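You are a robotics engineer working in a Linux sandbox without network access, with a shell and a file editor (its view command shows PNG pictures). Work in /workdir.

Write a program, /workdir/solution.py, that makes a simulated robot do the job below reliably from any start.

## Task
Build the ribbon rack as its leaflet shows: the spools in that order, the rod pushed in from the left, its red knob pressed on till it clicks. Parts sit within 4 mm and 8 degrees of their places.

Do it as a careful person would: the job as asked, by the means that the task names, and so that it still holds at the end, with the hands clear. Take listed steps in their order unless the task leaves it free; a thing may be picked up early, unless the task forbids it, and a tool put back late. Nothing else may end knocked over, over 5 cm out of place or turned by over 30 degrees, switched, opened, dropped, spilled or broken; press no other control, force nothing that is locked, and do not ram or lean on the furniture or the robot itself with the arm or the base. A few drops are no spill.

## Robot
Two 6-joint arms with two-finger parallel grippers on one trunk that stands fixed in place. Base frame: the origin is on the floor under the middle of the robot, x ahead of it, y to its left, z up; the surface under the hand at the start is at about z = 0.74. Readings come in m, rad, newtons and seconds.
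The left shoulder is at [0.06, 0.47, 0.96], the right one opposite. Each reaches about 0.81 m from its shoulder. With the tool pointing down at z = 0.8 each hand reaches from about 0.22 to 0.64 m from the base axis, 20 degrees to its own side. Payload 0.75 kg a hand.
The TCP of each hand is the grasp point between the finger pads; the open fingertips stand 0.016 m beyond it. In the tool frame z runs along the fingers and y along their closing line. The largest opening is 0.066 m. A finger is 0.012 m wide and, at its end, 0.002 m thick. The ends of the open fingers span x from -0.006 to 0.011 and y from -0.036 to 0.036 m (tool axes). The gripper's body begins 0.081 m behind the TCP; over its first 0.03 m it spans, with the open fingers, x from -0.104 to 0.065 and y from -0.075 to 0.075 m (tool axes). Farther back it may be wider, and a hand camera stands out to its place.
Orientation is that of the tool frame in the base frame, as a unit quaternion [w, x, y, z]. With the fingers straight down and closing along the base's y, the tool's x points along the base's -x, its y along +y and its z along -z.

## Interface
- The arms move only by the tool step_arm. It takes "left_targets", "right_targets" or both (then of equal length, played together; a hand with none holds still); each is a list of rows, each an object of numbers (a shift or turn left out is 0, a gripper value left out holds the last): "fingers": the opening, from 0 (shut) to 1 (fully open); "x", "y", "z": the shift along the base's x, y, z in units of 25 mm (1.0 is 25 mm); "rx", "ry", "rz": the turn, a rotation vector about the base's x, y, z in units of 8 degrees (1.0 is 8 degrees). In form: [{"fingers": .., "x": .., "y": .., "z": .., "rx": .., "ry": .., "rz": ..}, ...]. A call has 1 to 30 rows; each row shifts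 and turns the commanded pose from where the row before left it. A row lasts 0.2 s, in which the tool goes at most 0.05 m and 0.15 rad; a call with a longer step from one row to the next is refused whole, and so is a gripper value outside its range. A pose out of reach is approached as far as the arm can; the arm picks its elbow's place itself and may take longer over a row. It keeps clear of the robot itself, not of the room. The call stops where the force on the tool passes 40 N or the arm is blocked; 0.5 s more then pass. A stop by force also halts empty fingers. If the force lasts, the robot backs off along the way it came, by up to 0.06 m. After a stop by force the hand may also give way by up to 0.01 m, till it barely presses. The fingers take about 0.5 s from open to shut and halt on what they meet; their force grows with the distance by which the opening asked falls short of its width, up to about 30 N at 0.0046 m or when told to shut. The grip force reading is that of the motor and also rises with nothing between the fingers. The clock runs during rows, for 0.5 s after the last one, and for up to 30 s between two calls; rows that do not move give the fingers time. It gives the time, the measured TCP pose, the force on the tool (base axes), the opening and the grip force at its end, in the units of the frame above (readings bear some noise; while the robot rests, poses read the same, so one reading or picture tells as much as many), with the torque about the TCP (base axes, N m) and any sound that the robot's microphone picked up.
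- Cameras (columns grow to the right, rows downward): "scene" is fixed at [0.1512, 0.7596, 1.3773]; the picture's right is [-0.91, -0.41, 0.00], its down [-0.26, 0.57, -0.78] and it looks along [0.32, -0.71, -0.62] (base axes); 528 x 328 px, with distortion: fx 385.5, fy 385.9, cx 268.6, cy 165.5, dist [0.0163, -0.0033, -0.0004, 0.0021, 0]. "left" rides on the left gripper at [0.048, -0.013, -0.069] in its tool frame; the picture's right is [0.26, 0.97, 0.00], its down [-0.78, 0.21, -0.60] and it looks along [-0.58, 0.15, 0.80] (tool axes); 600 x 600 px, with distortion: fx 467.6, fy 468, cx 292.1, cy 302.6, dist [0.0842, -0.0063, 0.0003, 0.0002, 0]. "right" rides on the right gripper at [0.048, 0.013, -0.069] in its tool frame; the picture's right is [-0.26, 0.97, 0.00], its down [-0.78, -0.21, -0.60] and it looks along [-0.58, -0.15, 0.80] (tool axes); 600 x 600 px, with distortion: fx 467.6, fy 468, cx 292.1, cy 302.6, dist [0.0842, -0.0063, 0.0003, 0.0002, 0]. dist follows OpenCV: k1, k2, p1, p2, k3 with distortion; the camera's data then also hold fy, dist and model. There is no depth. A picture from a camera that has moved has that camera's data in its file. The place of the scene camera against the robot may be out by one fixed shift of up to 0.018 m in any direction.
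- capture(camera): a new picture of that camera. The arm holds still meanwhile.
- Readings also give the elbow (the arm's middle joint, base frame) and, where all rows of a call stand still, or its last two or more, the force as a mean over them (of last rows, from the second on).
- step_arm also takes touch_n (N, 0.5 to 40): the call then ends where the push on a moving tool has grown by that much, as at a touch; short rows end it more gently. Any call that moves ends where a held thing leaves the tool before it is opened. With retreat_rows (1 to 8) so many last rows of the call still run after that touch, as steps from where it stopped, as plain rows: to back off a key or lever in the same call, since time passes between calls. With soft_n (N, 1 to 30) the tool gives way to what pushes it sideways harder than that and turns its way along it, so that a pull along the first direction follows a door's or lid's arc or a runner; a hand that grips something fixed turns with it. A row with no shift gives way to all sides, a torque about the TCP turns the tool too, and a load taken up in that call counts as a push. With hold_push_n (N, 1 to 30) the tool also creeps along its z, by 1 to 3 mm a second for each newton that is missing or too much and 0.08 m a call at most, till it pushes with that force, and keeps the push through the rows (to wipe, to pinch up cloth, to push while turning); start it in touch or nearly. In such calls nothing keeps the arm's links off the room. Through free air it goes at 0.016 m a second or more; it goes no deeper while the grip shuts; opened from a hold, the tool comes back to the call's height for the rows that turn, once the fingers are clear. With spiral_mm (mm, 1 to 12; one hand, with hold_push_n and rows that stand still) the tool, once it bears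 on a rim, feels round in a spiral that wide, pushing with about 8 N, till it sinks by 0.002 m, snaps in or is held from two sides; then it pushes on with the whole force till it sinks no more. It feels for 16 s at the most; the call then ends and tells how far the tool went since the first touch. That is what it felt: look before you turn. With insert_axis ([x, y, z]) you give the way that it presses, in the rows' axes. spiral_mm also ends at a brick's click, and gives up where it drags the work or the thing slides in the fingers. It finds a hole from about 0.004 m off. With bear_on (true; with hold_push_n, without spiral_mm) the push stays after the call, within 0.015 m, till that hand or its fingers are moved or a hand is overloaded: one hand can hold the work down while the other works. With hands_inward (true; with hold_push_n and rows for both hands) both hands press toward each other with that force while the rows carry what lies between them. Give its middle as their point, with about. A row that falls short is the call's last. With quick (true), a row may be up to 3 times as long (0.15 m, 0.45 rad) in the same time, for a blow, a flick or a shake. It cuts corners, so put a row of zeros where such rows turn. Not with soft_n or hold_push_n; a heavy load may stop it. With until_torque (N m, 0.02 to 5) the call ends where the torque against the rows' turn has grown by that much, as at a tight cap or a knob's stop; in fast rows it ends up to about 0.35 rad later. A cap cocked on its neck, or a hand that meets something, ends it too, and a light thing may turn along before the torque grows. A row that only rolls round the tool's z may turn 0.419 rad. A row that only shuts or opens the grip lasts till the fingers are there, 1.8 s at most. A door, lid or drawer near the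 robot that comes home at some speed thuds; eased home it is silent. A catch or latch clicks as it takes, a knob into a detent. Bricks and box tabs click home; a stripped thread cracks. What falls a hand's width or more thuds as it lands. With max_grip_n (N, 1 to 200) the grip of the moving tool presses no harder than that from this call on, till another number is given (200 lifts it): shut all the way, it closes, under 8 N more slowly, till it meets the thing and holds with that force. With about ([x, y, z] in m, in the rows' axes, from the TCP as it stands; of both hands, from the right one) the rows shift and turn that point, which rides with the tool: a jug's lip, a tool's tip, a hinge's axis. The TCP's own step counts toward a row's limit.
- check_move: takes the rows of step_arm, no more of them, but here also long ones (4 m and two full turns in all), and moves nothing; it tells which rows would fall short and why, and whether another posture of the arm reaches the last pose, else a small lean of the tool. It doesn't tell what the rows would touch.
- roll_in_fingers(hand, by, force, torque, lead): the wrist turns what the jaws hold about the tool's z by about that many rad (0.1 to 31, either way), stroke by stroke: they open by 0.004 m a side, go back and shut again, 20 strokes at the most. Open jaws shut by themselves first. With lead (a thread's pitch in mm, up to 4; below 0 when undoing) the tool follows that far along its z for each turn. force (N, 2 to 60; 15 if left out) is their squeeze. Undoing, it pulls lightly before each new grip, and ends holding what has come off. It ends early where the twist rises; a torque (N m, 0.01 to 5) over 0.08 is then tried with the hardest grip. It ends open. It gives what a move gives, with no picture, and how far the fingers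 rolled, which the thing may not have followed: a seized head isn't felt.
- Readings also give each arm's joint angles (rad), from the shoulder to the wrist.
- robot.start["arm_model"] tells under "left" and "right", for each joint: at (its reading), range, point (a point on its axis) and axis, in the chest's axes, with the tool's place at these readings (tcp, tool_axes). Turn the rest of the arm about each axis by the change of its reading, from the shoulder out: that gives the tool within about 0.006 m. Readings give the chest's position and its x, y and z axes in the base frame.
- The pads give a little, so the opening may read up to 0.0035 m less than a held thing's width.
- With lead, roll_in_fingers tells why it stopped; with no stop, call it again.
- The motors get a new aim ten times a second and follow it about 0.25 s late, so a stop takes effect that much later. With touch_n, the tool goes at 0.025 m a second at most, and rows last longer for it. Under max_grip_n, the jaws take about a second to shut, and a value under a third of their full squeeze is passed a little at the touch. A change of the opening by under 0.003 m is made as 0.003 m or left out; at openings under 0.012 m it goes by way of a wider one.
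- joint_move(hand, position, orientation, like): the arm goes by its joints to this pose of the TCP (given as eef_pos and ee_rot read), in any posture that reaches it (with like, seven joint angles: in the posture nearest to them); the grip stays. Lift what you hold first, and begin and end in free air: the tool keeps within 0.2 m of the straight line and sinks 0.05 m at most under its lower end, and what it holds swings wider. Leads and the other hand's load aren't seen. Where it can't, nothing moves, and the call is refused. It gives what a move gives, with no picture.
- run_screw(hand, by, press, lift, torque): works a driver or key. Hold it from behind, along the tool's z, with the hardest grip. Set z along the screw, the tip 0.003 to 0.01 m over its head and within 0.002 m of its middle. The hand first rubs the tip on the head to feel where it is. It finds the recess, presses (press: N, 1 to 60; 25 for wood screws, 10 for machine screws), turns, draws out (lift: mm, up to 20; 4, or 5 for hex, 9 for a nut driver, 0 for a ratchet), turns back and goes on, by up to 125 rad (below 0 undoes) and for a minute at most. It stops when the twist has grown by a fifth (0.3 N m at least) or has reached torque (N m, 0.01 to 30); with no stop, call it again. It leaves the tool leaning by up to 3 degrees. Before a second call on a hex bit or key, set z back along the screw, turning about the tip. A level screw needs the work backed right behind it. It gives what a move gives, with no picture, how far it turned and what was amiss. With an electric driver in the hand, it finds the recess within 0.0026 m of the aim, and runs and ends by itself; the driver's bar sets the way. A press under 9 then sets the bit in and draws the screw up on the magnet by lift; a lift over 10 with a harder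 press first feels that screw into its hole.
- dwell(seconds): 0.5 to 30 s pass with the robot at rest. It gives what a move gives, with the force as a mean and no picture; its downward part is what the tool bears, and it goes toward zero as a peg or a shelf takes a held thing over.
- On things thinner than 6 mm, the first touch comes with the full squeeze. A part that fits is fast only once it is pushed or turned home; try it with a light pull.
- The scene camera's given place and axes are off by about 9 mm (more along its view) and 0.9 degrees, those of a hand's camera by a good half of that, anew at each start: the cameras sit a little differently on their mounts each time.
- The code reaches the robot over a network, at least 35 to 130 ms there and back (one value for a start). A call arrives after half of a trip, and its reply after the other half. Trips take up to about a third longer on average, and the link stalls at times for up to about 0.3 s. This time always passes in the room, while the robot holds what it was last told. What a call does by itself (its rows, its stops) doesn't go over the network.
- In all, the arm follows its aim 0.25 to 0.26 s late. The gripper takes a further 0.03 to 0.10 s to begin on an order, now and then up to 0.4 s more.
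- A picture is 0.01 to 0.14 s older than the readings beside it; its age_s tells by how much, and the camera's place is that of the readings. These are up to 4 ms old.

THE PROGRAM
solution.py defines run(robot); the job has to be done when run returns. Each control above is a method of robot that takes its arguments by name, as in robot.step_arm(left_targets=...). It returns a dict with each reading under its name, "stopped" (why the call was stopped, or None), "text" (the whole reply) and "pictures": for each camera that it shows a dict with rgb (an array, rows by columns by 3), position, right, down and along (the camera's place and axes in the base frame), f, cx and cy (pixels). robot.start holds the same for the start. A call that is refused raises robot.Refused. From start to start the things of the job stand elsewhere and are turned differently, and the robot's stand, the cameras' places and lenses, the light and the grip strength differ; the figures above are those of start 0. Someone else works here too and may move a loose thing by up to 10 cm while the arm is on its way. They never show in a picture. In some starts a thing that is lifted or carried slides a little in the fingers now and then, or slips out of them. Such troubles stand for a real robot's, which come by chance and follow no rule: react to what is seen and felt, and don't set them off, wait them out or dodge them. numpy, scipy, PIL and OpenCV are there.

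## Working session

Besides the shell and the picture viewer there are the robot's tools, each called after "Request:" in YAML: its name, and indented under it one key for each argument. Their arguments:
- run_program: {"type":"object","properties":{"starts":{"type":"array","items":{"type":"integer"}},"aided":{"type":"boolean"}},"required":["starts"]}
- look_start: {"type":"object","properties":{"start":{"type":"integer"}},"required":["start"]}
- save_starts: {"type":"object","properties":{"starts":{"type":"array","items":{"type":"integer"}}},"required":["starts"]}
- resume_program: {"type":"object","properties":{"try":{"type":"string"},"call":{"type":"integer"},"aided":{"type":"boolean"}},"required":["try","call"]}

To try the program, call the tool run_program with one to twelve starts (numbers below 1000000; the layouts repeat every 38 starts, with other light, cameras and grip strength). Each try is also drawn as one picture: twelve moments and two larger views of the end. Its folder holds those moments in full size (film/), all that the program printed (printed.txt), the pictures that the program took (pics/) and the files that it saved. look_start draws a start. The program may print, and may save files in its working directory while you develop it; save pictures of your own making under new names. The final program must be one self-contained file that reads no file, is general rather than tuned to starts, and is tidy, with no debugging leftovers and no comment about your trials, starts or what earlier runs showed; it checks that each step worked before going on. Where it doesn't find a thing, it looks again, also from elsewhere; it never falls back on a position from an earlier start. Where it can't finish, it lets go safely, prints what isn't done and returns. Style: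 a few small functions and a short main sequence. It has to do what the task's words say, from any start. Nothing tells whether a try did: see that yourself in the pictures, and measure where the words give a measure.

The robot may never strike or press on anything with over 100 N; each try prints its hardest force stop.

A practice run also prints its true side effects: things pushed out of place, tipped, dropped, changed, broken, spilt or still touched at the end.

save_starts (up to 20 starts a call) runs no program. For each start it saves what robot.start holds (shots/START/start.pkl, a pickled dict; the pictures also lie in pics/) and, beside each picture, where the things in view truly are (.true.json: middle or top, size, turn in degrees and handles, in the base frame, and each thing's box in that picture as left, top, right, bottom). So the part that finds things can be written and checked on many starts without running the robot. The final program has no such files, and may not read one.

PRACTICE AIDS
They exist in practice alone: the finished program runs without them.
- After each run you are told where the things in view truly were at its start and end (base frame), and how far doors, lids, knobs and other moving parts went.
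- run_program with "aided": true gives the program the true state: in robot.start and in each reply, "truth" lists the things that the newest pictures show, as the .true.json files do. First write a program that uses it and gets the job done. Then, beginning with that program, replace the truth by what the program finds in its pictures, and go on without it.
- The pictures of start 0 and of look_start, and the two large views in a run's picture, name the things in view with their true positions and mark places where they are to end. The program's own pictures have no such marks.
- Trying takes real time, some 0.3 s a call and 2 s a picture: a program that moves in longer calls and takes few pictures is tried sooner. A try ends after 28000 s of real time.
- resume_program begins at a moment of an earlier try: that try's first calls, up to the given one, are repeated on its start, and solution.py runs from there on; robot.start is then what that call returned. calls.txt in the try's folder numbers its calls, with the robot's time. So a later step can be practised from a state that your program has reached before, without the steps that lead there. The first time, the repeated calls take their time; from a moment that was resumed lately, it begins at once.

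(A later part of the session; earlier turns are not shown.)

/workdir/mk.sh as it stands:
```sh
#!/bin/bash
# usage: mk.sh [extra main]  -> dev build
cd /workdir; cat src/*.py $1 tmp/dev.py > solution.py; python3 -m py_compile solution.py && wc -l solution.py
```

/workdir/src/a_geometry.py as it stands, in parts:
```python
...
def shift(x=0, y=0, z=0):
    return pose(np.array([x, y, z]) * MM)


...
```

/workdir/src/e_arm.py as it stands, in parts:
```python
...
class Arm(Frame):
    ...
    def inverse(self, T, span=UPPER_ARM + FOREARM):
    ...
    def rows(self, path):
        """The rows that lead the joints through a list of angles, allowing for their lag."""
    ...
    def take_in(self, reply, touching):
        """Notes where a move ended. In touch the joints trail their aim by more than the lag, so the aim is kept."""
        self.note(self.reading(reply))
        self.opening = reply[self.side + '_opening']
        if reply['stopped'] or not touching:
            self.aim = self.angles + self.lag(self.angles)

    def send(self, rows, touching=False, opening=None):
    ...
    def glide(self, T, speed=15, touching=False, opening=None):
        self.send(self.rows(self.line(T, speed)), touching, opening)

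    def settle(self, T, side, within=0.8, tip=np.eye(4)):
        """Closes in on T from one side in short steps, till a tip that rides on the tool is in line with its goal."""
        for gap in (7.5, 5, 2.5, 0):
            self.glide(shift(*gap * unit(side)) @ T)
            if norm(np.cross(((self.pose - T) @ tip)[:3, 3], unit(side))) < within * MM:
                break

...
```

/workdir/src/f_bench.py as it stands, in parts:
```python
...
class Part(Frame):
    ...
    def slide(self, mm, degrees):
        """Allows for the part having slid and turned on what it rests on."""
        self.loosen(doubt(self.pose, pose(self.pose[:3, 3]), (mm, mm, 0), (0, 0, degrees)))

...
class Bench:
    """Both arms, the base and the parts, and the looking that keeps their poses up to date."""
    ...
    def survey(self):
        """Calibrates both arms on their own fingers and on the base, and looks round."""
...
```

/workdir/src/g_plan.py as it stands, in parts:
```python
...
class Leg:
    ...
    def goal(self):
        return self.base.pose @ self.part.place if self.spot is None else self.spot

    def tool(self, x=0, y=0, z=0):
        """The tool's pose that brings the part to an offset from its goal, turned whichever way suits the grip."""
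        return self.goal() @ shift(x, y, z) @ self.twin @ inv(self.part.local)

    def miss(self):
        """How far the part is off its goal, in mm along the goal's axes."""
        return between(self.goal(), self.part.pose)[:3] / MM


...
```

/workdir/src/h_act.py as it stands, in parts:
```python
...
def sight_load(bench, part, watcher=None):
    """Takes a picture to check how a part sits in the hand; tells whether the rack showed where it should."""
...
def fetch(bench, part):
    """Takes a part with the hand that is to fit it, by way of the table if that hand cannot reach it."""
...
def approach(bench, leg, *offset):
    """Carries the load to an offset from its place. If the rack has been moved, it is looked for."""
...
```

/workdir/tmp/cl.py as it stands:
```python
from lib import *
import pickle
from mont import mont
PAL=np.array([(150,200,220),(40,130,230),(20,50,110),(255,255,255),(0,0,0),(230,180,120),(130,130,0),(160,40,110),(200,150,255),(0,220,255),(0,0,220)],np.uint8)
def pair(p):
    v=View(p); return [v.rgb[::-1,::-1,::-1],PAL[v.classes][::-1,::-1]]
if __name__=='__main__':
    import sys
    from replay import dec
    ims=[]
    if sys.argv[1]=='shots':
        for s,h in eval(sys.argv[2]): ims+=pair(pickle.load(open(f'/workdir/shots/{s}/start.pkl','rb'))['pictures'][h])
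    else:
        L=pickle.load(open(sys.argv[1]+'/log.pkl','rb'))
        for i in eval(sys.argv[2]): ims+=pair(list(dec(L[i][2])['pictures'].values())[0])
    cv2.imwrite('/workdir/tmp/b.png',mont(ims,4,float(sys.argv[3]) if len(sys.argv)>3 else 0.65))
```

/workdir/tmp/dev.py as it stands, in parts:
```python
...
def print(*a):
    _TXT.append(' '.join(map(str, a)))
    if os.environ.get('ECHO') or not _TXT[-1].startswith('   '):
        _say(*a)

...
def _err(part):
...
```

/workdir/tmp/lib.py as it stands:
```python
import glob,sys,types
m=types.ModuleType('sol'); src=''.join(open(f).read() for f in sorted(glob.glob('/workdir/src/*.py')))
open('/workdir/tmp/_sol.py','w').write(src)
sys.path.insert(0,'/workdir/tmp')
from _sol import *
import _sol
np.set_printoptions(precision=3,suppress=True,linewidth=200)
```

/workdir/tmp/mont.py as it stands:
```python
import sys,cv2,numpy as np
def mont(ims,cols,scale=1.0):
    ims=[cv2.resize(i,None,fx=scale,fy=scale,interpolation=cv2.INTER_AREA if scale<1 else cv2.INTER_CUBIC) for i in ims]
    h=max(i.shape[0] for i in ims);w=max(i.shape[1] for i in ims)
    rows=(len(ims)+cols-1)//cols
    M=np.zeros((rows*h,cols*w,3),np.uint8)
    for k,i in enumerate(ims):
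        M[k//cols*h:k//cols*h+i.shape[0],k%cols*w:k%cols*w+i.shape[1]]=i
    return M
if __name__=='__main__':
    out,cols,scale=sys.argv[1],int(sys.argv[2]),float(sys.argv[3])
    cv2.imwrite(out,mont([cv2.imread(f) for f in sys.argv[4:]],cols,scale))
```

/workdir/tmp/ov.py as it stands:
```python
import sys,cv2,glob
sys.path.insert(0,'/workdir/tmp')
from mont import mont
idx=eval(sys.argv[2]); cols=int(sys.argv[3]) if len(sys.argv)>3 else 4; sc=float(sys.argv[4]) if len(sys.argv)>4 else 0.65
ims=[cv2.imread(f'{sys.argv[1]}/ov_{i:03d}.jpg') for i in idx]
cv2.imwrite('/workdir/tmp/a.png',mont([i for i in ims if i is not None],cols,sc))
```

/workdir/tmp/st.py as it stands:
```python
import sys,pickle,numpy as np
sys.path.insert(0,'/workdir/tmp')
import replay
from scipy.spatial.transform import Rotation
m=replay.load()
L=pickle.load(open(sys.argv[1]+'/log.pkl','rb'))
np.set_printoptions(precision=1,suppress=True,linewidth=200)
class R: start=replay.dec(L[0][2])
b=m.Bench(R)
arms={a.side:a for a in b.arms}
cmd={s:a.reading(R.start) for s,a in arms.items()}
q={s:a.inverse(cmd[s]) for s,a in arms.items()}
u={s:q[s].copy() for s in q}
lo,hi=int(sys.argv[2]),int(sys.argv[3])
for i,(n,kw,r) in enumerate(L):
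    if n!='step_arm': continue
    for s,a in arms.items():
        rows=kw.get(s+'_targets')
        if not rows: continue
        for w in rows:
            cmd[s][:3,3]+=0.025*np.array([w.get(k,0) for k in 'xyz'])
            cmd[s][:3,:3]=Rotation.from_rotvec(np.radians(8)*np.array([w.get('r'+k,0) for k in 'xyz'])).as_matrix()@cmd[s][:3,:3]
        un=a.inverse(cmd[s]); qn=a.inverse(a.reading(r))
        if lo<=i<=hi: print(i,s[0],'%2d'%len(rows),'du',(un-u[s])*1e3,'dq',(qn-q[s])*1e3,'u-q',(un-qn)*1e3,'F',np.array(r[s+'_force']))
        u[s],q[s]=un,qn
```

View /workdir/tmp/a.png

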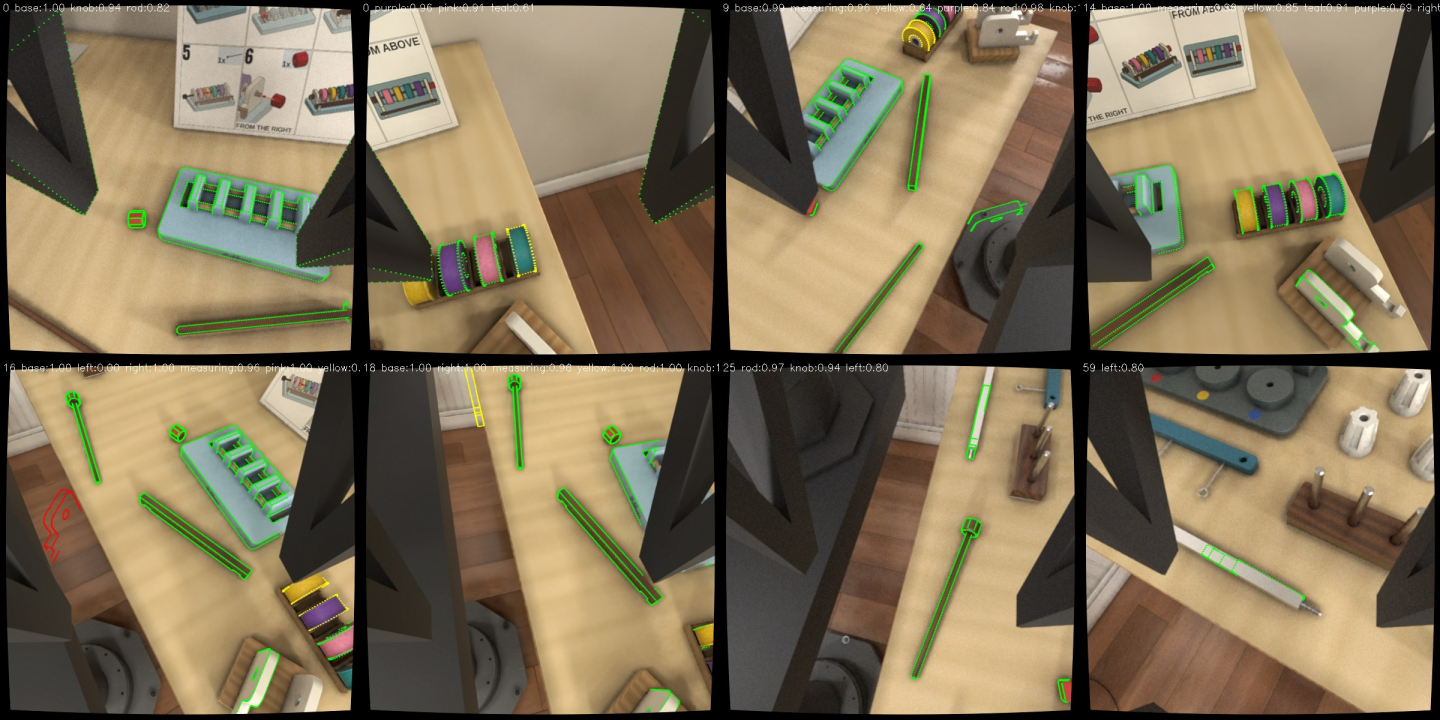

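```bash
cd /workdir; f() { grep -n -B$3 -m$4 "$2" runs/021_start$1/log.txt | grep -E "$5|==|Trouble" | cut -c1-200; echo; }; f 1 'Trouble: the measuring' 12 1 'measuring'; f 1 'Trouble: the rod' 14 2 ' rod '; f 5 'Trouble: the rod' 14 1 ' rod '; f 8 'Trouble: the measuring' 10 2 'measuring'; f 8 'not seated yellow' 14 1 'yellow|over|down|base'
```

```text
160-   == locate #113 t=244 measuring bar
165-   ov36 #115 r measuring bar    ok m 0.74 d 0.87 sh 1.00 step [-0.  -0.  -0.3  0.  -0.   0. ] at [340.5 -68.3 748.9] yaw -118.7 ERR [-0.5  0.7 -0.1] (yaw 61.0 tilt 0)
166-   leg measuring bar right 0.1 False
167-   == grasp #115 t=248 right measuring bar w 0.01 tcp [341. -67. 764.] yaw 61 tilt 15 lean 0
169-   ov37 #117 r measuring bar    ok m 0.72 d 0.88 sh 0.62 step [ 0.   0.  -0.2  0.  -0.1 -0. ] at [340.3 -68.4 748.9] yaw -118.7 ERR [-0.7  0.6 -0.1] (yaw 61.0 tilt 0)
171-   ov38 #119 r measuring bar    NO m 0.48 d 0.95 sh 0.67 step [ 0.1 -0.4 -0.6  0.  -0.1  0. ] at [340.3 -68.4 748.9] yaw -118.7 ERR [-0.7  0.6 -0.1] (yaw 61.0 tilt 0)
172:Trouble: the measuring bar is not where it was expected

363-   == locate #279 t=511 rod
367-   ov77 #282 l rod              ok m 0.90 d 0.92 sh 1.00 step [ 0.   0.   0.1 -0.   0.  -0. ] at [300.6 163.3 747.7] yaw 101.6 ERR [-2.4  0.3 -0.3] (yaw 103.0 tilt 92)
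368-   leg rod left 5.4 False
369-   == grasp #282 t=520 left rod w 0.022 tcp [281. 260. 764.] yaw -78 tilt 33 lean -0
371-   ov78 #284 l rod              ok m 0.69 d 0.83 sh 1.00 step [ 0.6 -0.6  0.2  0.  -0.   0.4] at [302.4 163.3 747.6] yaw 101.9 ERR [-0.6  0.3 -0.4] (yaw 103.0 tilt 92)
373-   ov79 #286 l rod              NO m 0.25 d 0.77 sh 1.00 step [-0.   0.7 -0.6 -0.   0.   0.1] at [302.5 163.6 747.6] yaw 101.9 ERR [-0.5  0.6 -0.4] (yaw 103.0 tilt 92)
374:Trouble: the rod is not where it was expected
375-   == recover #286 t=532 
376-   == locate #292 t=541 rod
380-   ov80 #294 l rod              ok m 0.89 d 0.92 sh 1.00 step [ 0.  -0.  -0.1  0.1 -0.  -0. ] at [301.2 163.5 747.6] yaw 101.6 ERR [-1.8  0.5 -0.4] (yaw 103.0 tilt 92)
381-   leg rod left 5.4 False
382-   == grasp #294 t=546 left rod w 0.022 tcp [281. 260. 764.] yaw -78 tilt 33 lean -0
384-   ov81 #296 l rod              ok m 0.72 d 0.84 sh 1.00 step [ 0.7 -0.1  0.2  0.1 -0.   0.5] at [302.8 163.8 747.5] yaw 102.0 ERR [-0.2  0.8 -0.5] (yaw 103.0 tilt 92)
386-   ov82 #298 l rod              NO m 0.23 d 0.77 sh 1.00 step [-0.1  0.6 -0.5 -0.   0.   0. ] at [302.9 163.9 747.5] yaw 102.0 ERR [-0.1  0.9 -0.5] (yaw 103.0 tilt 92)
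387:Trouble: the rod is not where it was expected

458-   == set_down #387 t=696 left rod tcp [313.   0. 761.] yaw -103 tilt 8 lean -12
460-   ov103 #389 l rod              ok m 0.99 d 1.00 sh 0.29 step [-0.3 -0.1  0.1 -0.3 -0.   0.1] at [315.   16.9 778.9] yaw 75.1 ERR [-6.  -0.1  0.9] (yaw 75.0 tilt 92)
463-   ov104 #396 l rod              ok m 0.99 d 1.00 sh 0.50 step [-0.9 -1.1  0.2 -0.1  0.  -0.2] at [314.1  16.9 747.7] yaw 74.8 ERR [-5.9 -0.1 -0.3] (yaw 76.0 tilt 92)
464-   leg rod left 2.1 False
465-   == grasp #396 t=712 left rod w 0.022 tcp [339. 110. 764.] yaw -105 tilt 23 lean -0
467-   ov105 #398 l rod              ok m 0.62 d 0.91 sh 1.00 step [-1.7  1.9 -0.8  0.  -0.  -0.3] at [312.2  21.3 747.5] yaw 74.6 ERR [-7.8  4.3 -0.5] (yaw 76.0 tilt 92)
469-   ov106 #400 l rod              NO m 0.18 d 0.94 sh 1.00 step [ 0.5 -0.9 -0.8 -0.1  0.   0.3] at [312.2  21.3 747.5] yaw 74.6 ERR [-7.8  4.3 -0.5] (yaw 76.0 tilt 92)
470:Trouble: the rod is not where it was expected

134-   ov30 #91 r measuring bar    ok m 0.92 d 0.96 sh 1.00 step [ 0.  -0.  -0.3 -0.   0.2 -0. ] at [ 273.  -143.6  748.9] yaw 113.1 ERR [ 6.   1.4 -0.1] (yaw -68.0 tilt 0)
135-   leg measuring bar right 0.0 False
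136-   == grasp #91 t=204 right measuring bar w 0.01 tcp [ 273. -142.  764.] yaw 113 tilt 15 lean 0
138-   ov31 #93 r measuring bar    ok m 0.76 d 0.80 sh 0.61 step [-0.4 -1.1 -0.1 -0.   0.1 -0. ] at [ 273.2 -144.7  748.9] yaw 113.0 ERR [ 6.2  0.3 -0.1] (yaw -68.0 tilt 0)
140-   ov32 #95 r measuring bar    NO m 0.47 d 0.93 sh 0.59 step [ 0.1  0.4 -0.4 -0.  -0.1  0. ] at [ 273.2 -144.7  748.9] yaw 113.0 ERR [ 6.2  0.3 -0.1] (yaw -68.0 tilt 0)
141:Trouble: the measuring bar is not where it was expected
148-   ov33 #103 r measuring bar    ok m 0.92 d 0.96 sh 1.00 step [-0.   0.  -0.4 -0.   0.2  0. ] at [ 273.  -143.8  748.9] yaw 113.0 ERR [ 6.   1.2 -0.1] (yaw -68.0 tilt 0)
149-   leg measuring bar right 0.0 False
150-   == grasp #103 t=223 right measuring bar w 0.01 tcp [ 273. -143.  764.] yaw 113 tilt 15 lean 0
152-   ov34 #105 r measuring bar    ok m 0.58 d 0.59 sh 0.61 step [-0.  -0.5 -0.2 -0.  -0.1 -0.1] at [ 273.1 -144.2  748.9] yaw 113.0 ERR [ 6.1  0.8 -0.1] (yaw -68.0 tilt 0)
154-   ov35 #107 r measuring bar    NO m 0.50 d 0.97 sh 0.60 step [ 0.1  0.3 -0.2 -0.1 -0.   0.1] at [ 273.1 -144.2  748.9] yaw 113.0 ERR [ 6.1  0.8 -0.1] (yaw -68.0 tilt 0)
155:Trouble: the measuring bar is not where it was expected

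311-   ov68 #244 r yellow spool     ok m 0.91 d 0.95 sh 0.84 step [ 0.2  0.3 -0.   1.1 -0.  -0.1] at [410.4 -30.6 864.6] yaw 90.2 ERR [ 2.4  4.4 -0.4] (yaw 70.0 tilt 92)
312-   ov69 #246 r base             ok m 1.00 d 0.91 sh 0.33 step [ 0.   0.  -0.2  0.  -0.  -0.1] at [395.6 -49.9 762.2] yaw 90.2 ERR [2.6 5.1 0.2] (yaw -90.0 tilt 0)
316-   ov69 #246 r yellow spool     ok m 0.82 d 0.88 sh 0.84 step [ 0. -0. -0.  0. -0.  0.] at [407.7 -33.5 822.9] yaw 90.3 ERR [ 2.7  4.5 -0.1] (yaw 101.0 tilt 91)
317-   settle 2 calls, left over [ 0.8 -0.2  5.1 -0.2 -0.2  0.1]
318-   over [-0.1  0.2 29.1]
319-   ov70 #250 r base             ok m 1.00 d 0.88 sh 0.27 step [ 0.3 -0.1 -0.1 -0.  -0.  -0.1] at [395.8 -50.  762.2] yaw 90.2 ERR [2.8 5.  0.2] (yaw -90.0 tilt 0)
320-   ov70 #250 r yellow spool     ok m 0.78 d 0.85 sh 0.78 step [-0.6 -0.1 -0.1 -0.1 -0.   0. ] at [411.4 -25.9 810.2] yaw 90.2 ERR [2.4 5.1 0.2] (yaw 112.0 tilt 91)
321-   down [ 3.9  6.  18.9]
322:not seated yellow spool [ 3.9  6.  18.9]
```

```bash
cd /workdir; python3 tmp/st.py runs/021_start8 243 262 | cut -c1-200; for s in 1 2 5 8 13; do grep -E '^   (over|down)' runs/021_start$s/log.txt | tr -d '\n' | sed 's/   over/\n over/g' | cut -c1-70 | paste - - | cut -c1-150; echo; done; python3 tmp/cl.py runs/021_start1 "[119,286]" 0.6; cp tmp/b.png tmp/b1.png;  python3 tmp/cl.py runs/021_start5 "[400]" 0.6; cp tmp/b.png tmp/b2.png; python3 tmp/cl.py runs/021_start8 "[95]" 0.6; python3 -c "
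import cv2,numpy as np
a,b,c=[cv2.imread('/workdir/tmp/'+n) for n in ('b1.png','b2.png','b.png')]
cv2.imwrite('/workdir/tmp/b.png',np.vstack([a,np.hstack([b[:,:720],c[:,:720]])]))"
```

```text
243 r 18 du [ 301.2  220.3 -587.5  -27.7  425.4  422.8] dq [ 301.4  210.  -616.8  -34.1  437.1  412.9] u-q [ -2.9  -4.1  13.5  11.5 -13.   -3.2] F [-1.2 -2.5  1.7]
245 r  6 du [  4.2  53.2  36.5  -7.7 -64.5  13.6] dq [  0.9  47.8  52.7  -3.9 -75.3  10.9] u-q [ 0.4  1.3 -2.8  7.7 -2.3 -0.5] F [-3.1 -4.9  0.8]
247 r  2 du [  3.4   5.3 -15.7  -4.6   5.9   5.9] dq [ 3.2  2.5 -3.  -4.2  3.2  4.1] u-q [  0.6   4.1 -15.4   7.3   0.4   1.2] F [ -7.5 -10.2   0.2]
248 r  2 du [ 0.2  6.1 -2.1 -0.8 -9.   2.6] dq [  0.2  10.6 -11.3   0.6   3.5  -0.3] u-q [  0.5  -0.4  -6.3   5.8 -12.1   4.1] F [ -7.4 -10.6  -0.2]
249 r 11 du [ -0.2  39.   43.8  -6.5 -78.7  15.1] dq [  3.    6.   27.1 -15.3 -72.4  22.3] u-q [ -2.7  32.7  10.3  14.5 -18.3  -3.1] F [-1.7 -0.7 19.3]
251 r  7 du [  2.5 -88.1 -40.1  -0.   61.2 -13.9] dq [  3.8 -26.9 -18.3  -4.8  45.2  -4.1] u-q [ -4.  -28.5 -11.5  19.3  -2.3 -13. ] F [-0.5 -0.7 -4.5]
252 r 11 du [-15.5  -0.6 -52.8  24.  114.2 -21.2] dq [ -9.  -29.1 -75.3  31.4 122.3 -36.8] u-q [-10.6   0.   10.9  11.9 -10.4   2.6] F [1.1 1.9 2.9]
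254 r  6 du [  0.5  42.5  64.2 -13.5 -94.1  18.5] dq [ -1.4  39.1  70.7 -10.6 -99.7  26.7] u-q [-8.7  3.4  4.4  9.  -4.9 -5.6] F [0.8 0.9 3.2]
256 r  2 du [  8.8   2.9   3.4   0.   -3.3 -16.3] dq [ 0.6  5.6  2.9 -0.3 -1.5 -4.6] u-q [ -0.5   0.8   4.9   9.3  -6.6 -17.3] F [1.9 2.3 2.3]
257 r  1 du [ 0.8  0.1  3.9  0.3 -8.  -1.6] dq [ 2.6  0.5  4.8 -0.9 -8.  -2.2] u-q [ -2.2   0.4   4.   10.5  -6.6 -16.8] F [2.1 2.1 2.3]
258 r 11 du [ -9.3  43.   25.6  -3.4 -69.3  21.5] dq [  0.   33.8  36.6  -7.5 -76.2  11.8] u-q [-11.5   9.6  -6.9  14.6   0.3  -7.1] F [1.7 2.1 5.1]
260 r  1 du [ 2.  -8.1  9.2 -3.4 -7.9 -0.9] dq [ 0.1  0.5 -0.5 -0.   0.1  0.1] u-q [-9.7  1.   2.8 11.2 -7.7 -8.1] F [1.4 3.5 6.1]
261 r  1 du [0. 0. 0. 0. 0. 0.] dq [-0.7 -0.6  1.4  4.8 -0.3 -0.4] u-q [-9.   1.7  1.4  6.4 -7.4 -7.7] F [-2.6 -4.5  0.5]
262 r  7 du [ 12.1 -61.2  -6.   11.3  39.5  -1.2] dq [  5.9 -29.8  -2.    1.6  43.9  -0.3] u-q [ -2.8 -29.7  -2.6  16.1 -11.7  -8.5] F [ 0.4  1.4 -3.9]
   down [ 1.   1.3 -0.8]	 over [-0.6  0.3 25.1]   down [ 1.1 -0.2  0.4]
 over [-0.6  0.4 21.9]   down [ 0.4 -0.1 -1.7]	 over [-0.9 -1.4 16.8]   down [ 0.4 -1.  -1.4]
 over [-0.7  1.8 24.4]   down [ 0.2 -0.7  0.4]	 over [-0.6 -0.1 29.7]   down [ 0.4 -0.  -0.1]
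 over [ 0.2 -0.6 29.8]   down [ 2.7 -0.6  1.3]	 over [ 0.6  2.1 26. ]   down [1.1 0.3 0.4]

   down [ 1.   0.3 -1.6]	 over [-0.5 -0.7 20.2]   down [ 0.5 -0.4 -0.2]
 over [ 0.2  0.1 27.5]   down [ 1.2 -0.1 -0.7]	 over [ 0.2 -0.  20.8]   down [ 0.5 -1.3 -1.7]   down [-2.3  0.2 -0.8]
 over [-0.5  0.5 23.5]   down [-0.4 -0.8  0.4]   down [ 0.4 -0.6 -0.1]	 over [-0.1 -0.7 28.5]   down [ 4.1 -3.2 18.8]
 over [ 1.1  0.1 24.9]   down [0.9 0.3 0.3]   down [-0.3  1.4 -0.5]	 over [-0.7  1.8 22.2]   down [ 0.6 -0.3  1.5]
 over [-0.2 -1.2 22.9]   down [-1.3  0.7  0.2]   down [-1.5  2.1 -0.7]	

   down [-0.7 -0.2  0.4]	 over [-0.7  0.3 21.8]   down [ 2.7 -3.  13.3]
 over [ 0.2  2.  18.7]   down [ 2.5 -3.1 12.4]	 over [ 0.8  0.9 20.2]   down [ 1.8 -4.9 12.5]
 over [-0.6  0.3 26.9]   down [ 1.8 -1.9  3.9]   down [ 0.1 -0.1  0.4]	 over [-0.4  0.5 24.5]   down [ 0.7 -0.6 -0.6]
 over [-0.1 -0.7 24.5]   down [1.  0.1 0.7]	 over [-0.2  0.  22.4]   down [ 1.1  0.9 -1.1]   down [ 0.8  0.  -0.1]
 over [-0.4  0.6 28.1]   down [ 2.2 -0.9  4.6]	 over [ 1.1 -0.3 25.6]   down [1.1 0.3 3.6]
 over [ 1.4 -0.3 26. ]   down [ 1.1 -0.7  4. ]	 over [ 1.7 -1.2 25.8]   down [ 1.3 -0.8  2.9]   down [ 0.1 -0.4  0.6]
 over [ 1.3 -1.1 25.5]   down [-1.5 -0.   1.2]	 over [ 0.  -0.5 28.2]   down [ 0.  -0.2  0. ]
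 over [ 0.2  1.1 25. ]   down [ 0.2 -0.7  0.2]   down [-0.4 -1.1  0.2]	

	 over [-0.   0.3 27.8]   down [ 1.2  0.9 -0.8]
 over [-0.4 -0.3 22.4]   down [ 0.6  0.3 -0.7]	 over [ 1.3  1.3 20.7]   down [2.  0.2 2.7]
 over [ 0.6 -0.7 25.2]   down [ 1.8 -0.   1.9]	 over [-0.1  0.2 29.1]   down [ 3.9  6.  18.9]
 over [-0.7  0.2 28.5]   down [-0.2  0.5  0. ]	 over [-0.1 -0.5 23.2]   down [0.4 1.4 0.3]

   down [-1.2  1.1 -1.1]	 over [-0.1  0.4 27.3]   down [ 0.7 -0.2 -0.6]
 over [ 0.8 -0.  25.1]   down [ 3.4  3.5 13. ]	 over [ 0.   1.7 19.7]   down [ 5.   0.5 10.4]
 over [ 0.1 -0.  26.3]   down [ 1.   0.3 -0.7]	 over [ 0.1  0.2 25.5]   down [0.1 0.8 0.1]
 over [ 0.3  0.3 31.5]   down [-0.2  1.8  1.3]	 over [-0.6 -0.2 29.9]   down [ 1.2 -0.3  1.5]
 over [ 0.3 -0.  26.8]   down [-0.2  0.5  0.3]	
```

View /workdir/tmp/b.png

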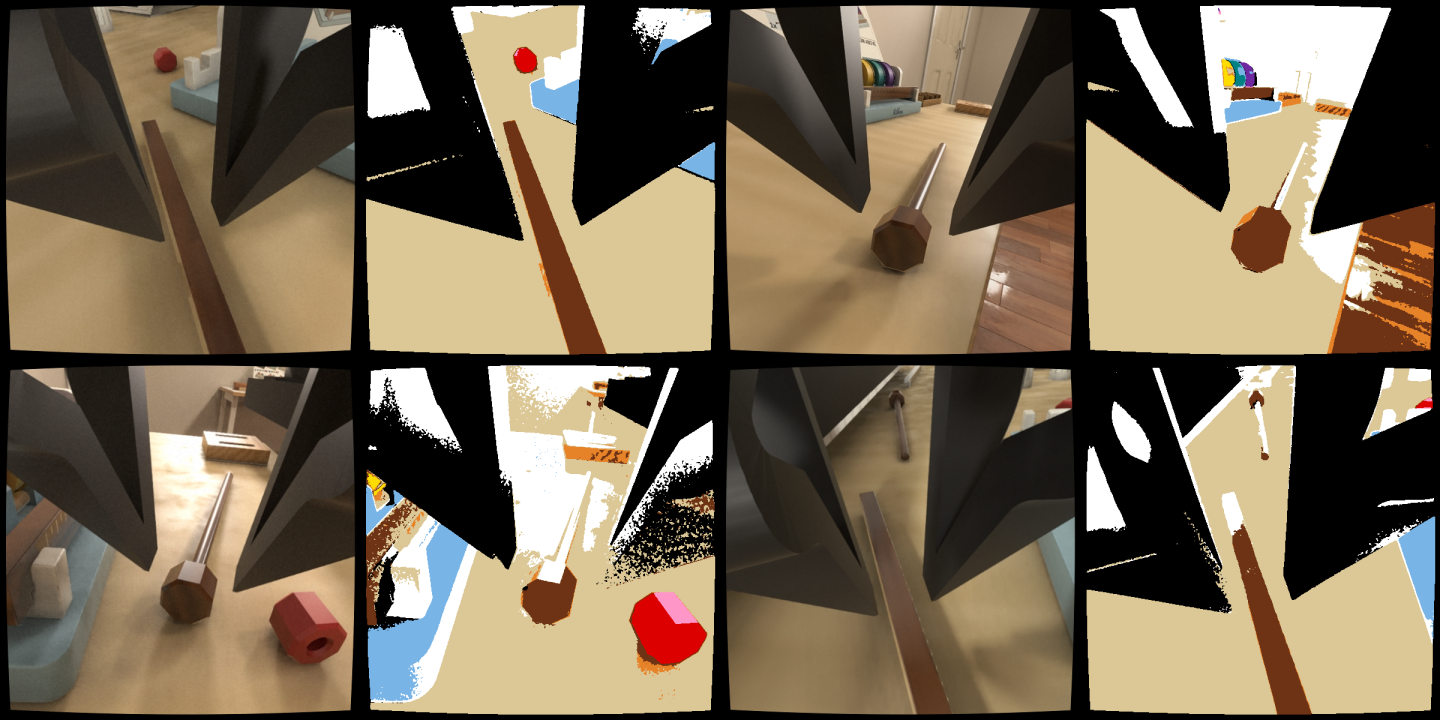

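```bash
cd /workdir; ls runs/021_start13/ck_* | head -5; grep -E '== locate' runs/021_start13/log.txt | head -4; cat > tmp/main_f.py <<'EOF'


def feed(leg, bias):
    arm, trim, push, last = leg.arm, np.zeros(2), 3, 99
    tr = []
    for k in range(20):
        *side, z = leg.miss() - bias
        tr.append(np.r_[side, z].round(1).tolist())
        if z < 1.5:
            break
        stuck = last - z < 1
        push, last = min(8, push + 2) if stuck else max(3, push - 1), z
        wig = stuck * 2.5 * np.array([0.7 * np.cos(k * 1.9), np.sin(k * 1.9)])
        trim = np.clip(trim - 0.6 * np.array(side), -5, 5)
        arm.send(arm.rows([arm.inverse(leg.tool(*(trim + wig + bias[:2]), z - push - (z < 11) * 6)) - arm.errors]), True)
    print('   trace', tr)
    return k


def run(robot):
    bench = Bench(robot)
    bench.survey()
    part = bench.parts[1]
    leg = fetch(bench, part)
    arm, rise = leg.arm, 20
    approach(bench, leg, 0, 0, rise + 45)
    for n, bias in enumerate([(0, 0), (0, 2.5), (0, -2.5), (3, 3.5), (-3, -3.5), (4, 0)] * 2):
        bias = np.r_[bias, 0]
        arm.glide(leg.tool(z=rise + 20))
        arm.glide(leg.tool(*bias[:2], z=rise + 10))
        bench.base.slide(2, 1)
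        sight_load(bench, part)
        t0 = _STATE['clock']
        if n < 6:
            arm.settle(leg.tool(*bias[:2], z=rise), leg.goal()[:3, 2], tip=part.local)
            m0 = leg.miss().round(1)
            reply = robot.step_arm(**{arm.side + '_targets': [{}] * 2}, hold_push_n=6, spiral_mm=5, insert_axis=[0, 0, -1])
            arm.take_in(reply, False)
            print('spiral', bias[:2], m0, leg.miss().round(1), 't %.1f' % (_STATE['clock'] - t0), reply[arm.side + '_force'], [l for l in reply['text'].split('\n') if not l.startswith(('left', 'right', 'chest', 'clock'))])
        else:
            k = feed(leg, bias)
            print('feed', bias[:2], k, leg.miss().round(1), 't %.1f' % (_STATE['clock'] - t0))
        sight_load(bench, part)
        print('  seen', leg.miss().round(1), _err(bench.base)[-50:])
        arm.glide(shift(z=25) @ arm.pose, speed=6)

RESUME = '/workdir/runs/021_start13/ck_XXX.pkl'
EOF
```

```text
runs/021_start13/ck_000.pkl
runs/021_start13/ck_016.pkl
runs/021_start13/ck_092.pkl
runs/021_start13/ck_137.pkl
runs/021_start13/ck_162.pkl
   == locate #0 t=0 base
   == locate #16 t=58 left end plate
   == locate #92 t=222 right end plate
   == locate #137 t=295 measuring bar
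```

```bash
cd /workdir; sed -i 's/ck_XXX/ck_092/' tmp/main_f.py; ./mk.sh tmp/main_f.py
```

```text
1636 solution.py
```

Request:
resume_program:
  try: "runs/021_start13"
  call: 92
  aided: true

```text
start 13: the program ran to its end; ended at 497 s after 183 calls; force stops 0; side effects: rr cheek0 is still touched; picture: runs/022_start13/film.png
truly, at the start (base frame, m): end plate middle [0.255, -0.267, 0.779], turned -99.0 degrees; end plate middle [0.247, -0.314, 0.779], turned -99.0 degrees; measuring bar middle [0.369, -0.381, 0.749], turned 178.0 degrees; ribbon spool middle [0.519, -0.293, 0.771], turned 164.0 degrees; ribbon spool middle [0.539, -0.224, 0.771], turned 164.0 degrees; ribbon spool middle [0.509, -0.328, 0.771], turned 164.0 degrees; ribbon spool middle [0.529, -0.259, 0.771], turned 164.0 degrees; ribbon rod middle [0.265, 0.035, 0.748], turned 112.0 degrees; rod knob middle [0.361, 0.085, 0.751], turned 128.0 degrees; ribbon rack base middle [0.443, -0.055, 0.762], turned -90.0 degrees; slotted holder middle [0.269, -0.293, 0.75], turned -99.0 degrees; card reel holder middle [0.524, -0.276, 0.751], turned -106.0 degrees; spool pin middle [0.335, 0.34, 0.781], turned 0.0 degrees; cone holder middle [0.445, 0.335, 0.76], turned 0.0 degrees; pin holder middle [0.335, 0.38, 0.751], turned -90.0 degrees
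truly, at the end (base frame, m): end plate middle [0.437, -0.139, 0.817], turned -94.0 degrees; end plate middle [0.444, 0.03, 0.779], turned -94.0 degrees; measuring bar middle [0.369, -0.381, 0.749], turned 178.0 degrees; ribbon spool middle [0.519, -0.293, 0.771], turned 164.0 degrees; ribbon spool middle [0.539, -0.224, 0.771], turned 164.0 degrees; ribbon spool middle [0.509, -0.328, 0.771], turned 164.0 degrees; ribbon spool middle [0.529, -0.259, 0.771], turned 164.0 degrees; ribbon rod middle [0.265, 0.035, 0.748], turned 112.0 degrees; rod knob middle [0.361, 0.085, 0.751], turned 128.0 degrees; ribbon rack base middle [0.444, -0.055, 0.762], turned -94.0 degrees; card reel holder middle [0.524, -0.276, 0.751], turned -106.0 degrees; spool pin middle [0.335, 0.34, 0.781], turned 0.0 degrees; pin holder middle [0.335, 0.38, 0.751], turned -90.0 degrees; ribbon rack leaflet middle [0.72, -0.134, 0.873], turned -94.0 degrees; slotted holder middle [0.266, -0.298, 0.75], turned -100.0 degrees; cone holder middle [0.445, 0.335, 0.76], turned 0.0 degrees
 bears again, or is held from two sides; the commanded pose is now the measured one']
  seen [ 0.8  0.1 -1.7] ] yaw 89.9 ERR [-0.6  5.9  0.2] (yaw -91.0 tilt 0)
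spiral [3.  3.5] [ 3.8  4.1 21.2] [-0.   2.7  5. ] t 22.7 [2.7, -1.1, 3.2] ['the right tool went since the first touch: [-0.0042, -0.0009, -0.01]']
  seen [1.  1.3 5.5] ] yaw 89.3 ERR [-0.9  6.4  0.2] (yaw -92.0 tilt 0)
!! 59 step_arm stopped in row 2 (right hand): it sank and bears again, or is held from two sides; the commanded pose is now the measured one ['the right tool went since the first touch: [-0.0006, 0.0001, -0.0131]', 'stopped in row 2 (right hand): it sank and bears again, or is held from two sides; the commanded pose is now the measured one']
spiral [-3.  -3.5] [-2.7 -3.3 25.5] [ 1.  -0.4 -1.9] t 6.9 [1.4, 2.2, 1.3] ['the right tool went since the first touch: [-0.0006, 0.0001, -0.0131]', 'stopped in row 2 (right hand): it sank and bears again, or is held from two sides; the commanded pose is now the measured one']
  seen [ 1.2 -0.1 -1.4] ] yaw 89.2 ERR [-0.8  5.7  0.2] (yaw -92.0 tilt 0)
!! 66 step_arm stopped in row 2 (right hand): it sank and bears again, or is held from two sides; the commanded pose is now the measured one ['the right tool went since the first touch: [-0.0088, -0.0016, -0.0065]', 'stopped in row 2 (right hand): it sank and bears again, or is held from two sides; the commanded pose is now the measured one']
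spiral [4 0] [ 3.5 -0.4 29.1] [-1.1  0.5  8.3] t 19.4 [1.9, 2.4, 2.0] ['the right tool went since the first touch: [-0.0088, -0.0016, -0.0065]', 'stopped in row 2 (right hand): it sank and bears again, or is held from two sides; the commanded pose is now the measured one']
  seen [-1.4 -0.5 10.9] ] yaw 89.3 ERR [-1.1  6.   0.2] (yaw -91.0 tilt 0)
feed [0 0] 5 [ 0.4 -0.2  1.2] t 4.5
  seen [0.4 0.2 0.8] ] yaw 89.3 ERR [-1.   5.8  0.2] (yaw -91.0 tilt 0)
feed [0.  2.5] 11 [-0.1  1.  -1.1] t 9.4
  seen [-0.   1.2 -1.2] ] yaw 88.5 ERR [-1.3  5.8  0.2] (yaw -92.0 tilt 0)
feed [ 0.  -2.5] 9 [-0.1 -1.  -0.9] t 7.5
  seen [-0.  -0.8 -0.4] ] yaw 87.6 ERR [-1.3  6.   0.2] (yaw -93.0 tilt 0)
feed [3.  3.5] 19 [ 3.2  3.7 15.9] t 16.8
  seen [ 3.2  4.5 15.2] ] yaw 86.9 ERR [-4.7  6.6  0.2] (yaw -94.0 tilt 0)
feed [-3.  -3.5] 19 [-2.1 -3.3 14.8] t 16.3
  seen [-2.2 -3.4 15.3] ] yaw 86.9 ERR [-4.7  6.6  0.2] (yaw -94.0 tilt 0)
feed [4 0] 19 [ 4.1  1.3 14.7] t 16.4
  seen [ 4.1  1.3 15. ] ] yaw 86.9 ERR [-1.6  5.7  0.2] (yaw -94.0 tilt 0)
calls 184 clock 496.6 real 919 cpu 15
```

```bash
cd /workdir; grep -E '^spiral|^  seen|trace' runs/022_start13/log.txt | cut -c1-330 | sed "s/the right tool went since the first touch://; s/'stopped in row.*//" | head -24; python3 tmp/ov.py runs/022_start13 "[6,7,12,13,22,23,26,27]" 4 0.6
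```

```text
spiral [0 0] [ 0.4 -0.1 24. ] [-1.7 -1.3 -2.5] t 21.5 [0.5, 1.2, 1.7] [' [-0.0063, -0.0039, -0.0173]', 
  seen [ 0.4 -0.5 -1.5] ] yaw 90.4 ERR [-0.6  6.1  0.2] (yaw -91.0 tilt 0)
spiral [0.  2.5] [-2.6  2.5 18.2] [-2.3  1.  -1.6] t 23.2 [0.7, 0.8, -0.7] [' [-0.0018, -0.0021, -0.0165]', 
  seen [ 0.   0.1 -0.5] ] yaw 89.6 ERR [-1.2  5.9  0.2] (yaw -92.0 tilt 0)
spiral [ 0.  -2.5] [ 0.7 -2.5 22.9] [ 4.   0.1 -2.2] t 11.8 [0.5, 0.7, 1.1] [' [-0.001, -0.0018, -0.0157]', 
  seen [ 0.8  0.1 -1.7] ] yaw 89.9 ERR [-0.6  5.9  0.2] (yaw -91.0 tilt 0)
spiral [3.  3.5] [ 3.8  4.1 21.2] [-0.   2.7  5. ] t 22.7 [2.7, -1.1, 3.2] [' [-0.0042, -0.0009, -0.01]']
  seen [1.  1.3 5.5] ] yaw 89.3 ERR [-0.9  6.4  0.2] (yaw -92.0 tilt 0)
spiral [-3.  -3.5] [-2.7 -3.3 25.5] [ 1.  -0.4 -1.9] t 6.9 [1.4, 2.2, 1.3] [' [-0.0006, 0.0001, -0.0131]', 
  seen [ 1.2 -0.1 -1.4] ] yaw 89.2 ERR [-0.8  5.7  0.2] (yaw -92.0 tilt 0)
spiral [4 0] [ 3.5 -0.4 29.1] [-1.1  0.5  8.3] t 19.4 [1.9, 2.4, 2.0] [' [-0.0088, -0.0016, -0.0065]', 
  seen [-1.4 -0.5 10.9] ] yaw 89.3 ERR [-1.1  6.   0.2] (yaw -91.0 tilt 0)
   trace [[2.2, 1.7, 32.1], [-1.2, -1.1, 28.0], [-2.5, -2.1, 21.6], [-1.3, -1.2, 15.4], [0.1, -0.4, 10.8], [0.4, -0.2, 1.2]]
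  seen [0.4 0.2 0.8] ] yaw 89.3 ERR [-1.   5.8  0.2] (yaw -91.0 tilt 0)
   trace [[5.0, 2.0, 36.6], [-1.7, -1.9, 32.2], [-3.0, -1.8, 25.8], [-2.0, -1.0, 18.4], [-0.3, -0.4, 14.7], [0.2, -0.1, 14.0], [1.4, 1.0, 14.0], [1.7, 0.8, 14.1], [2.7, 1.3, 13.9], [1.0, -0.7, 11.3], [0.4, -1.0, 5.1], [-0.1, -1.5, -1.1]]
  seen [-0.   1.2 -1.2] ] yaw 88.5 ERR [-1.3  5.8  0.2] (yaw -92.0 tilt 0)
   trace [[4.9, 1.5, 33.8], [-4.6, 0.0, 28.8], [-2.9, -0.3, 25.2], [-1.8, -1.0, 20.5], [-0.4, -0.1, 15.8], [1.0, 1.4, 14.4], [1.1, 2.0, 11.1], [0.6, 1.8, 9.6], [0.8, 1.9, 3.4], [-0.1, 1.5, -0.9]]
  seen [-0.  -0.8 -0.4] ] yaw 87.6 ERR [-1.3  6.   0.2] (yaw -93.0 tilt 0)
   trace [[0.2, 1.2, 36.3], [0.5, -0.2, 33.2], [2.1, 0.5, 31.6], [1.3, 0.3, 30.2], [1.4, 0.1, 29.1], [1.0, -0.6, 27.4], [0.9, -0.6, 27.4], [-0.1, -1.7, 21.9], [-0.0, -1.4, 20.6], [-0.7, -0.3, 20.8], [0.1, -0.3, 18.9], [-0.6, -0.2, 18.0], [-0.1, -0.0, 16.3], [0.0, 0.1, 16.3], [0.1, 0.1, 16.3], [0.2, 0.1, 16.2], [0.1, 0.0, 16.1], 
  seen [ 3.2  4.5 15.2] ] yaw 86.9 ERR [-4.7  6.6  0.2] (yaw -94.0 tilt 0)
   trace [[-0.6, -0.3, 30.9], [0.8, 0.8, 28.9], [0.3, 0.3, 26.9], [0.1, -0.0, 25.6], [-0.4, -0.8, 23.2], [0.3, -0.9, 22.0], [-0.2, -1.3, 19.9], [-0.3, -1.1, 17.0], [-0.2, -0.9, 15.6], [0.1, -0.6, 15.5], [0.4, -0.3, 15.7], [1.5, 1.3, 15.5], [2.0, 2.9, 15.1], [1.2, 0.1, 15.1], [1.2, -0.0, 15.1], [1.2, 0.2, 15.0], [0.8, -0.4, 15.0]
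  seen [-2.2 -3.4 15.3] ] yaw 86.9 ERR [-4.7  6.6  0.2] (yaw -94.0 tilt 0)
   trace [[-4.1, 0.7, 30.4], [2.2, -0.4, 28.4], [2.0, -0.6, 25.6], [1.9, 1.1, 23.7], [1.7, 1.3, 22.1], [0.3, 0.5, 19.1], [0.1, 0.3, 17.8], [0.4, 0.3, 16.6], [0.7, 0.6, 16.5], [-0.6, 1.9, 15.9], [-1.3, 0.8, 15.0], [-1.0, 1.1, 15.0], [-0.9, 1.2, 15.0], [-1.3, 0.9, 14.8], [-0.5, 0.5, 14.9], [-0.3, 0.9, 14.9], [-0.5, 0.6, 14.8], [-0
  seen [ 4.1  1.3 15. ] ] yaw 86.9 ERR [-1.6  5.7  0.2] (yaw -94.0 tilt 0)
```

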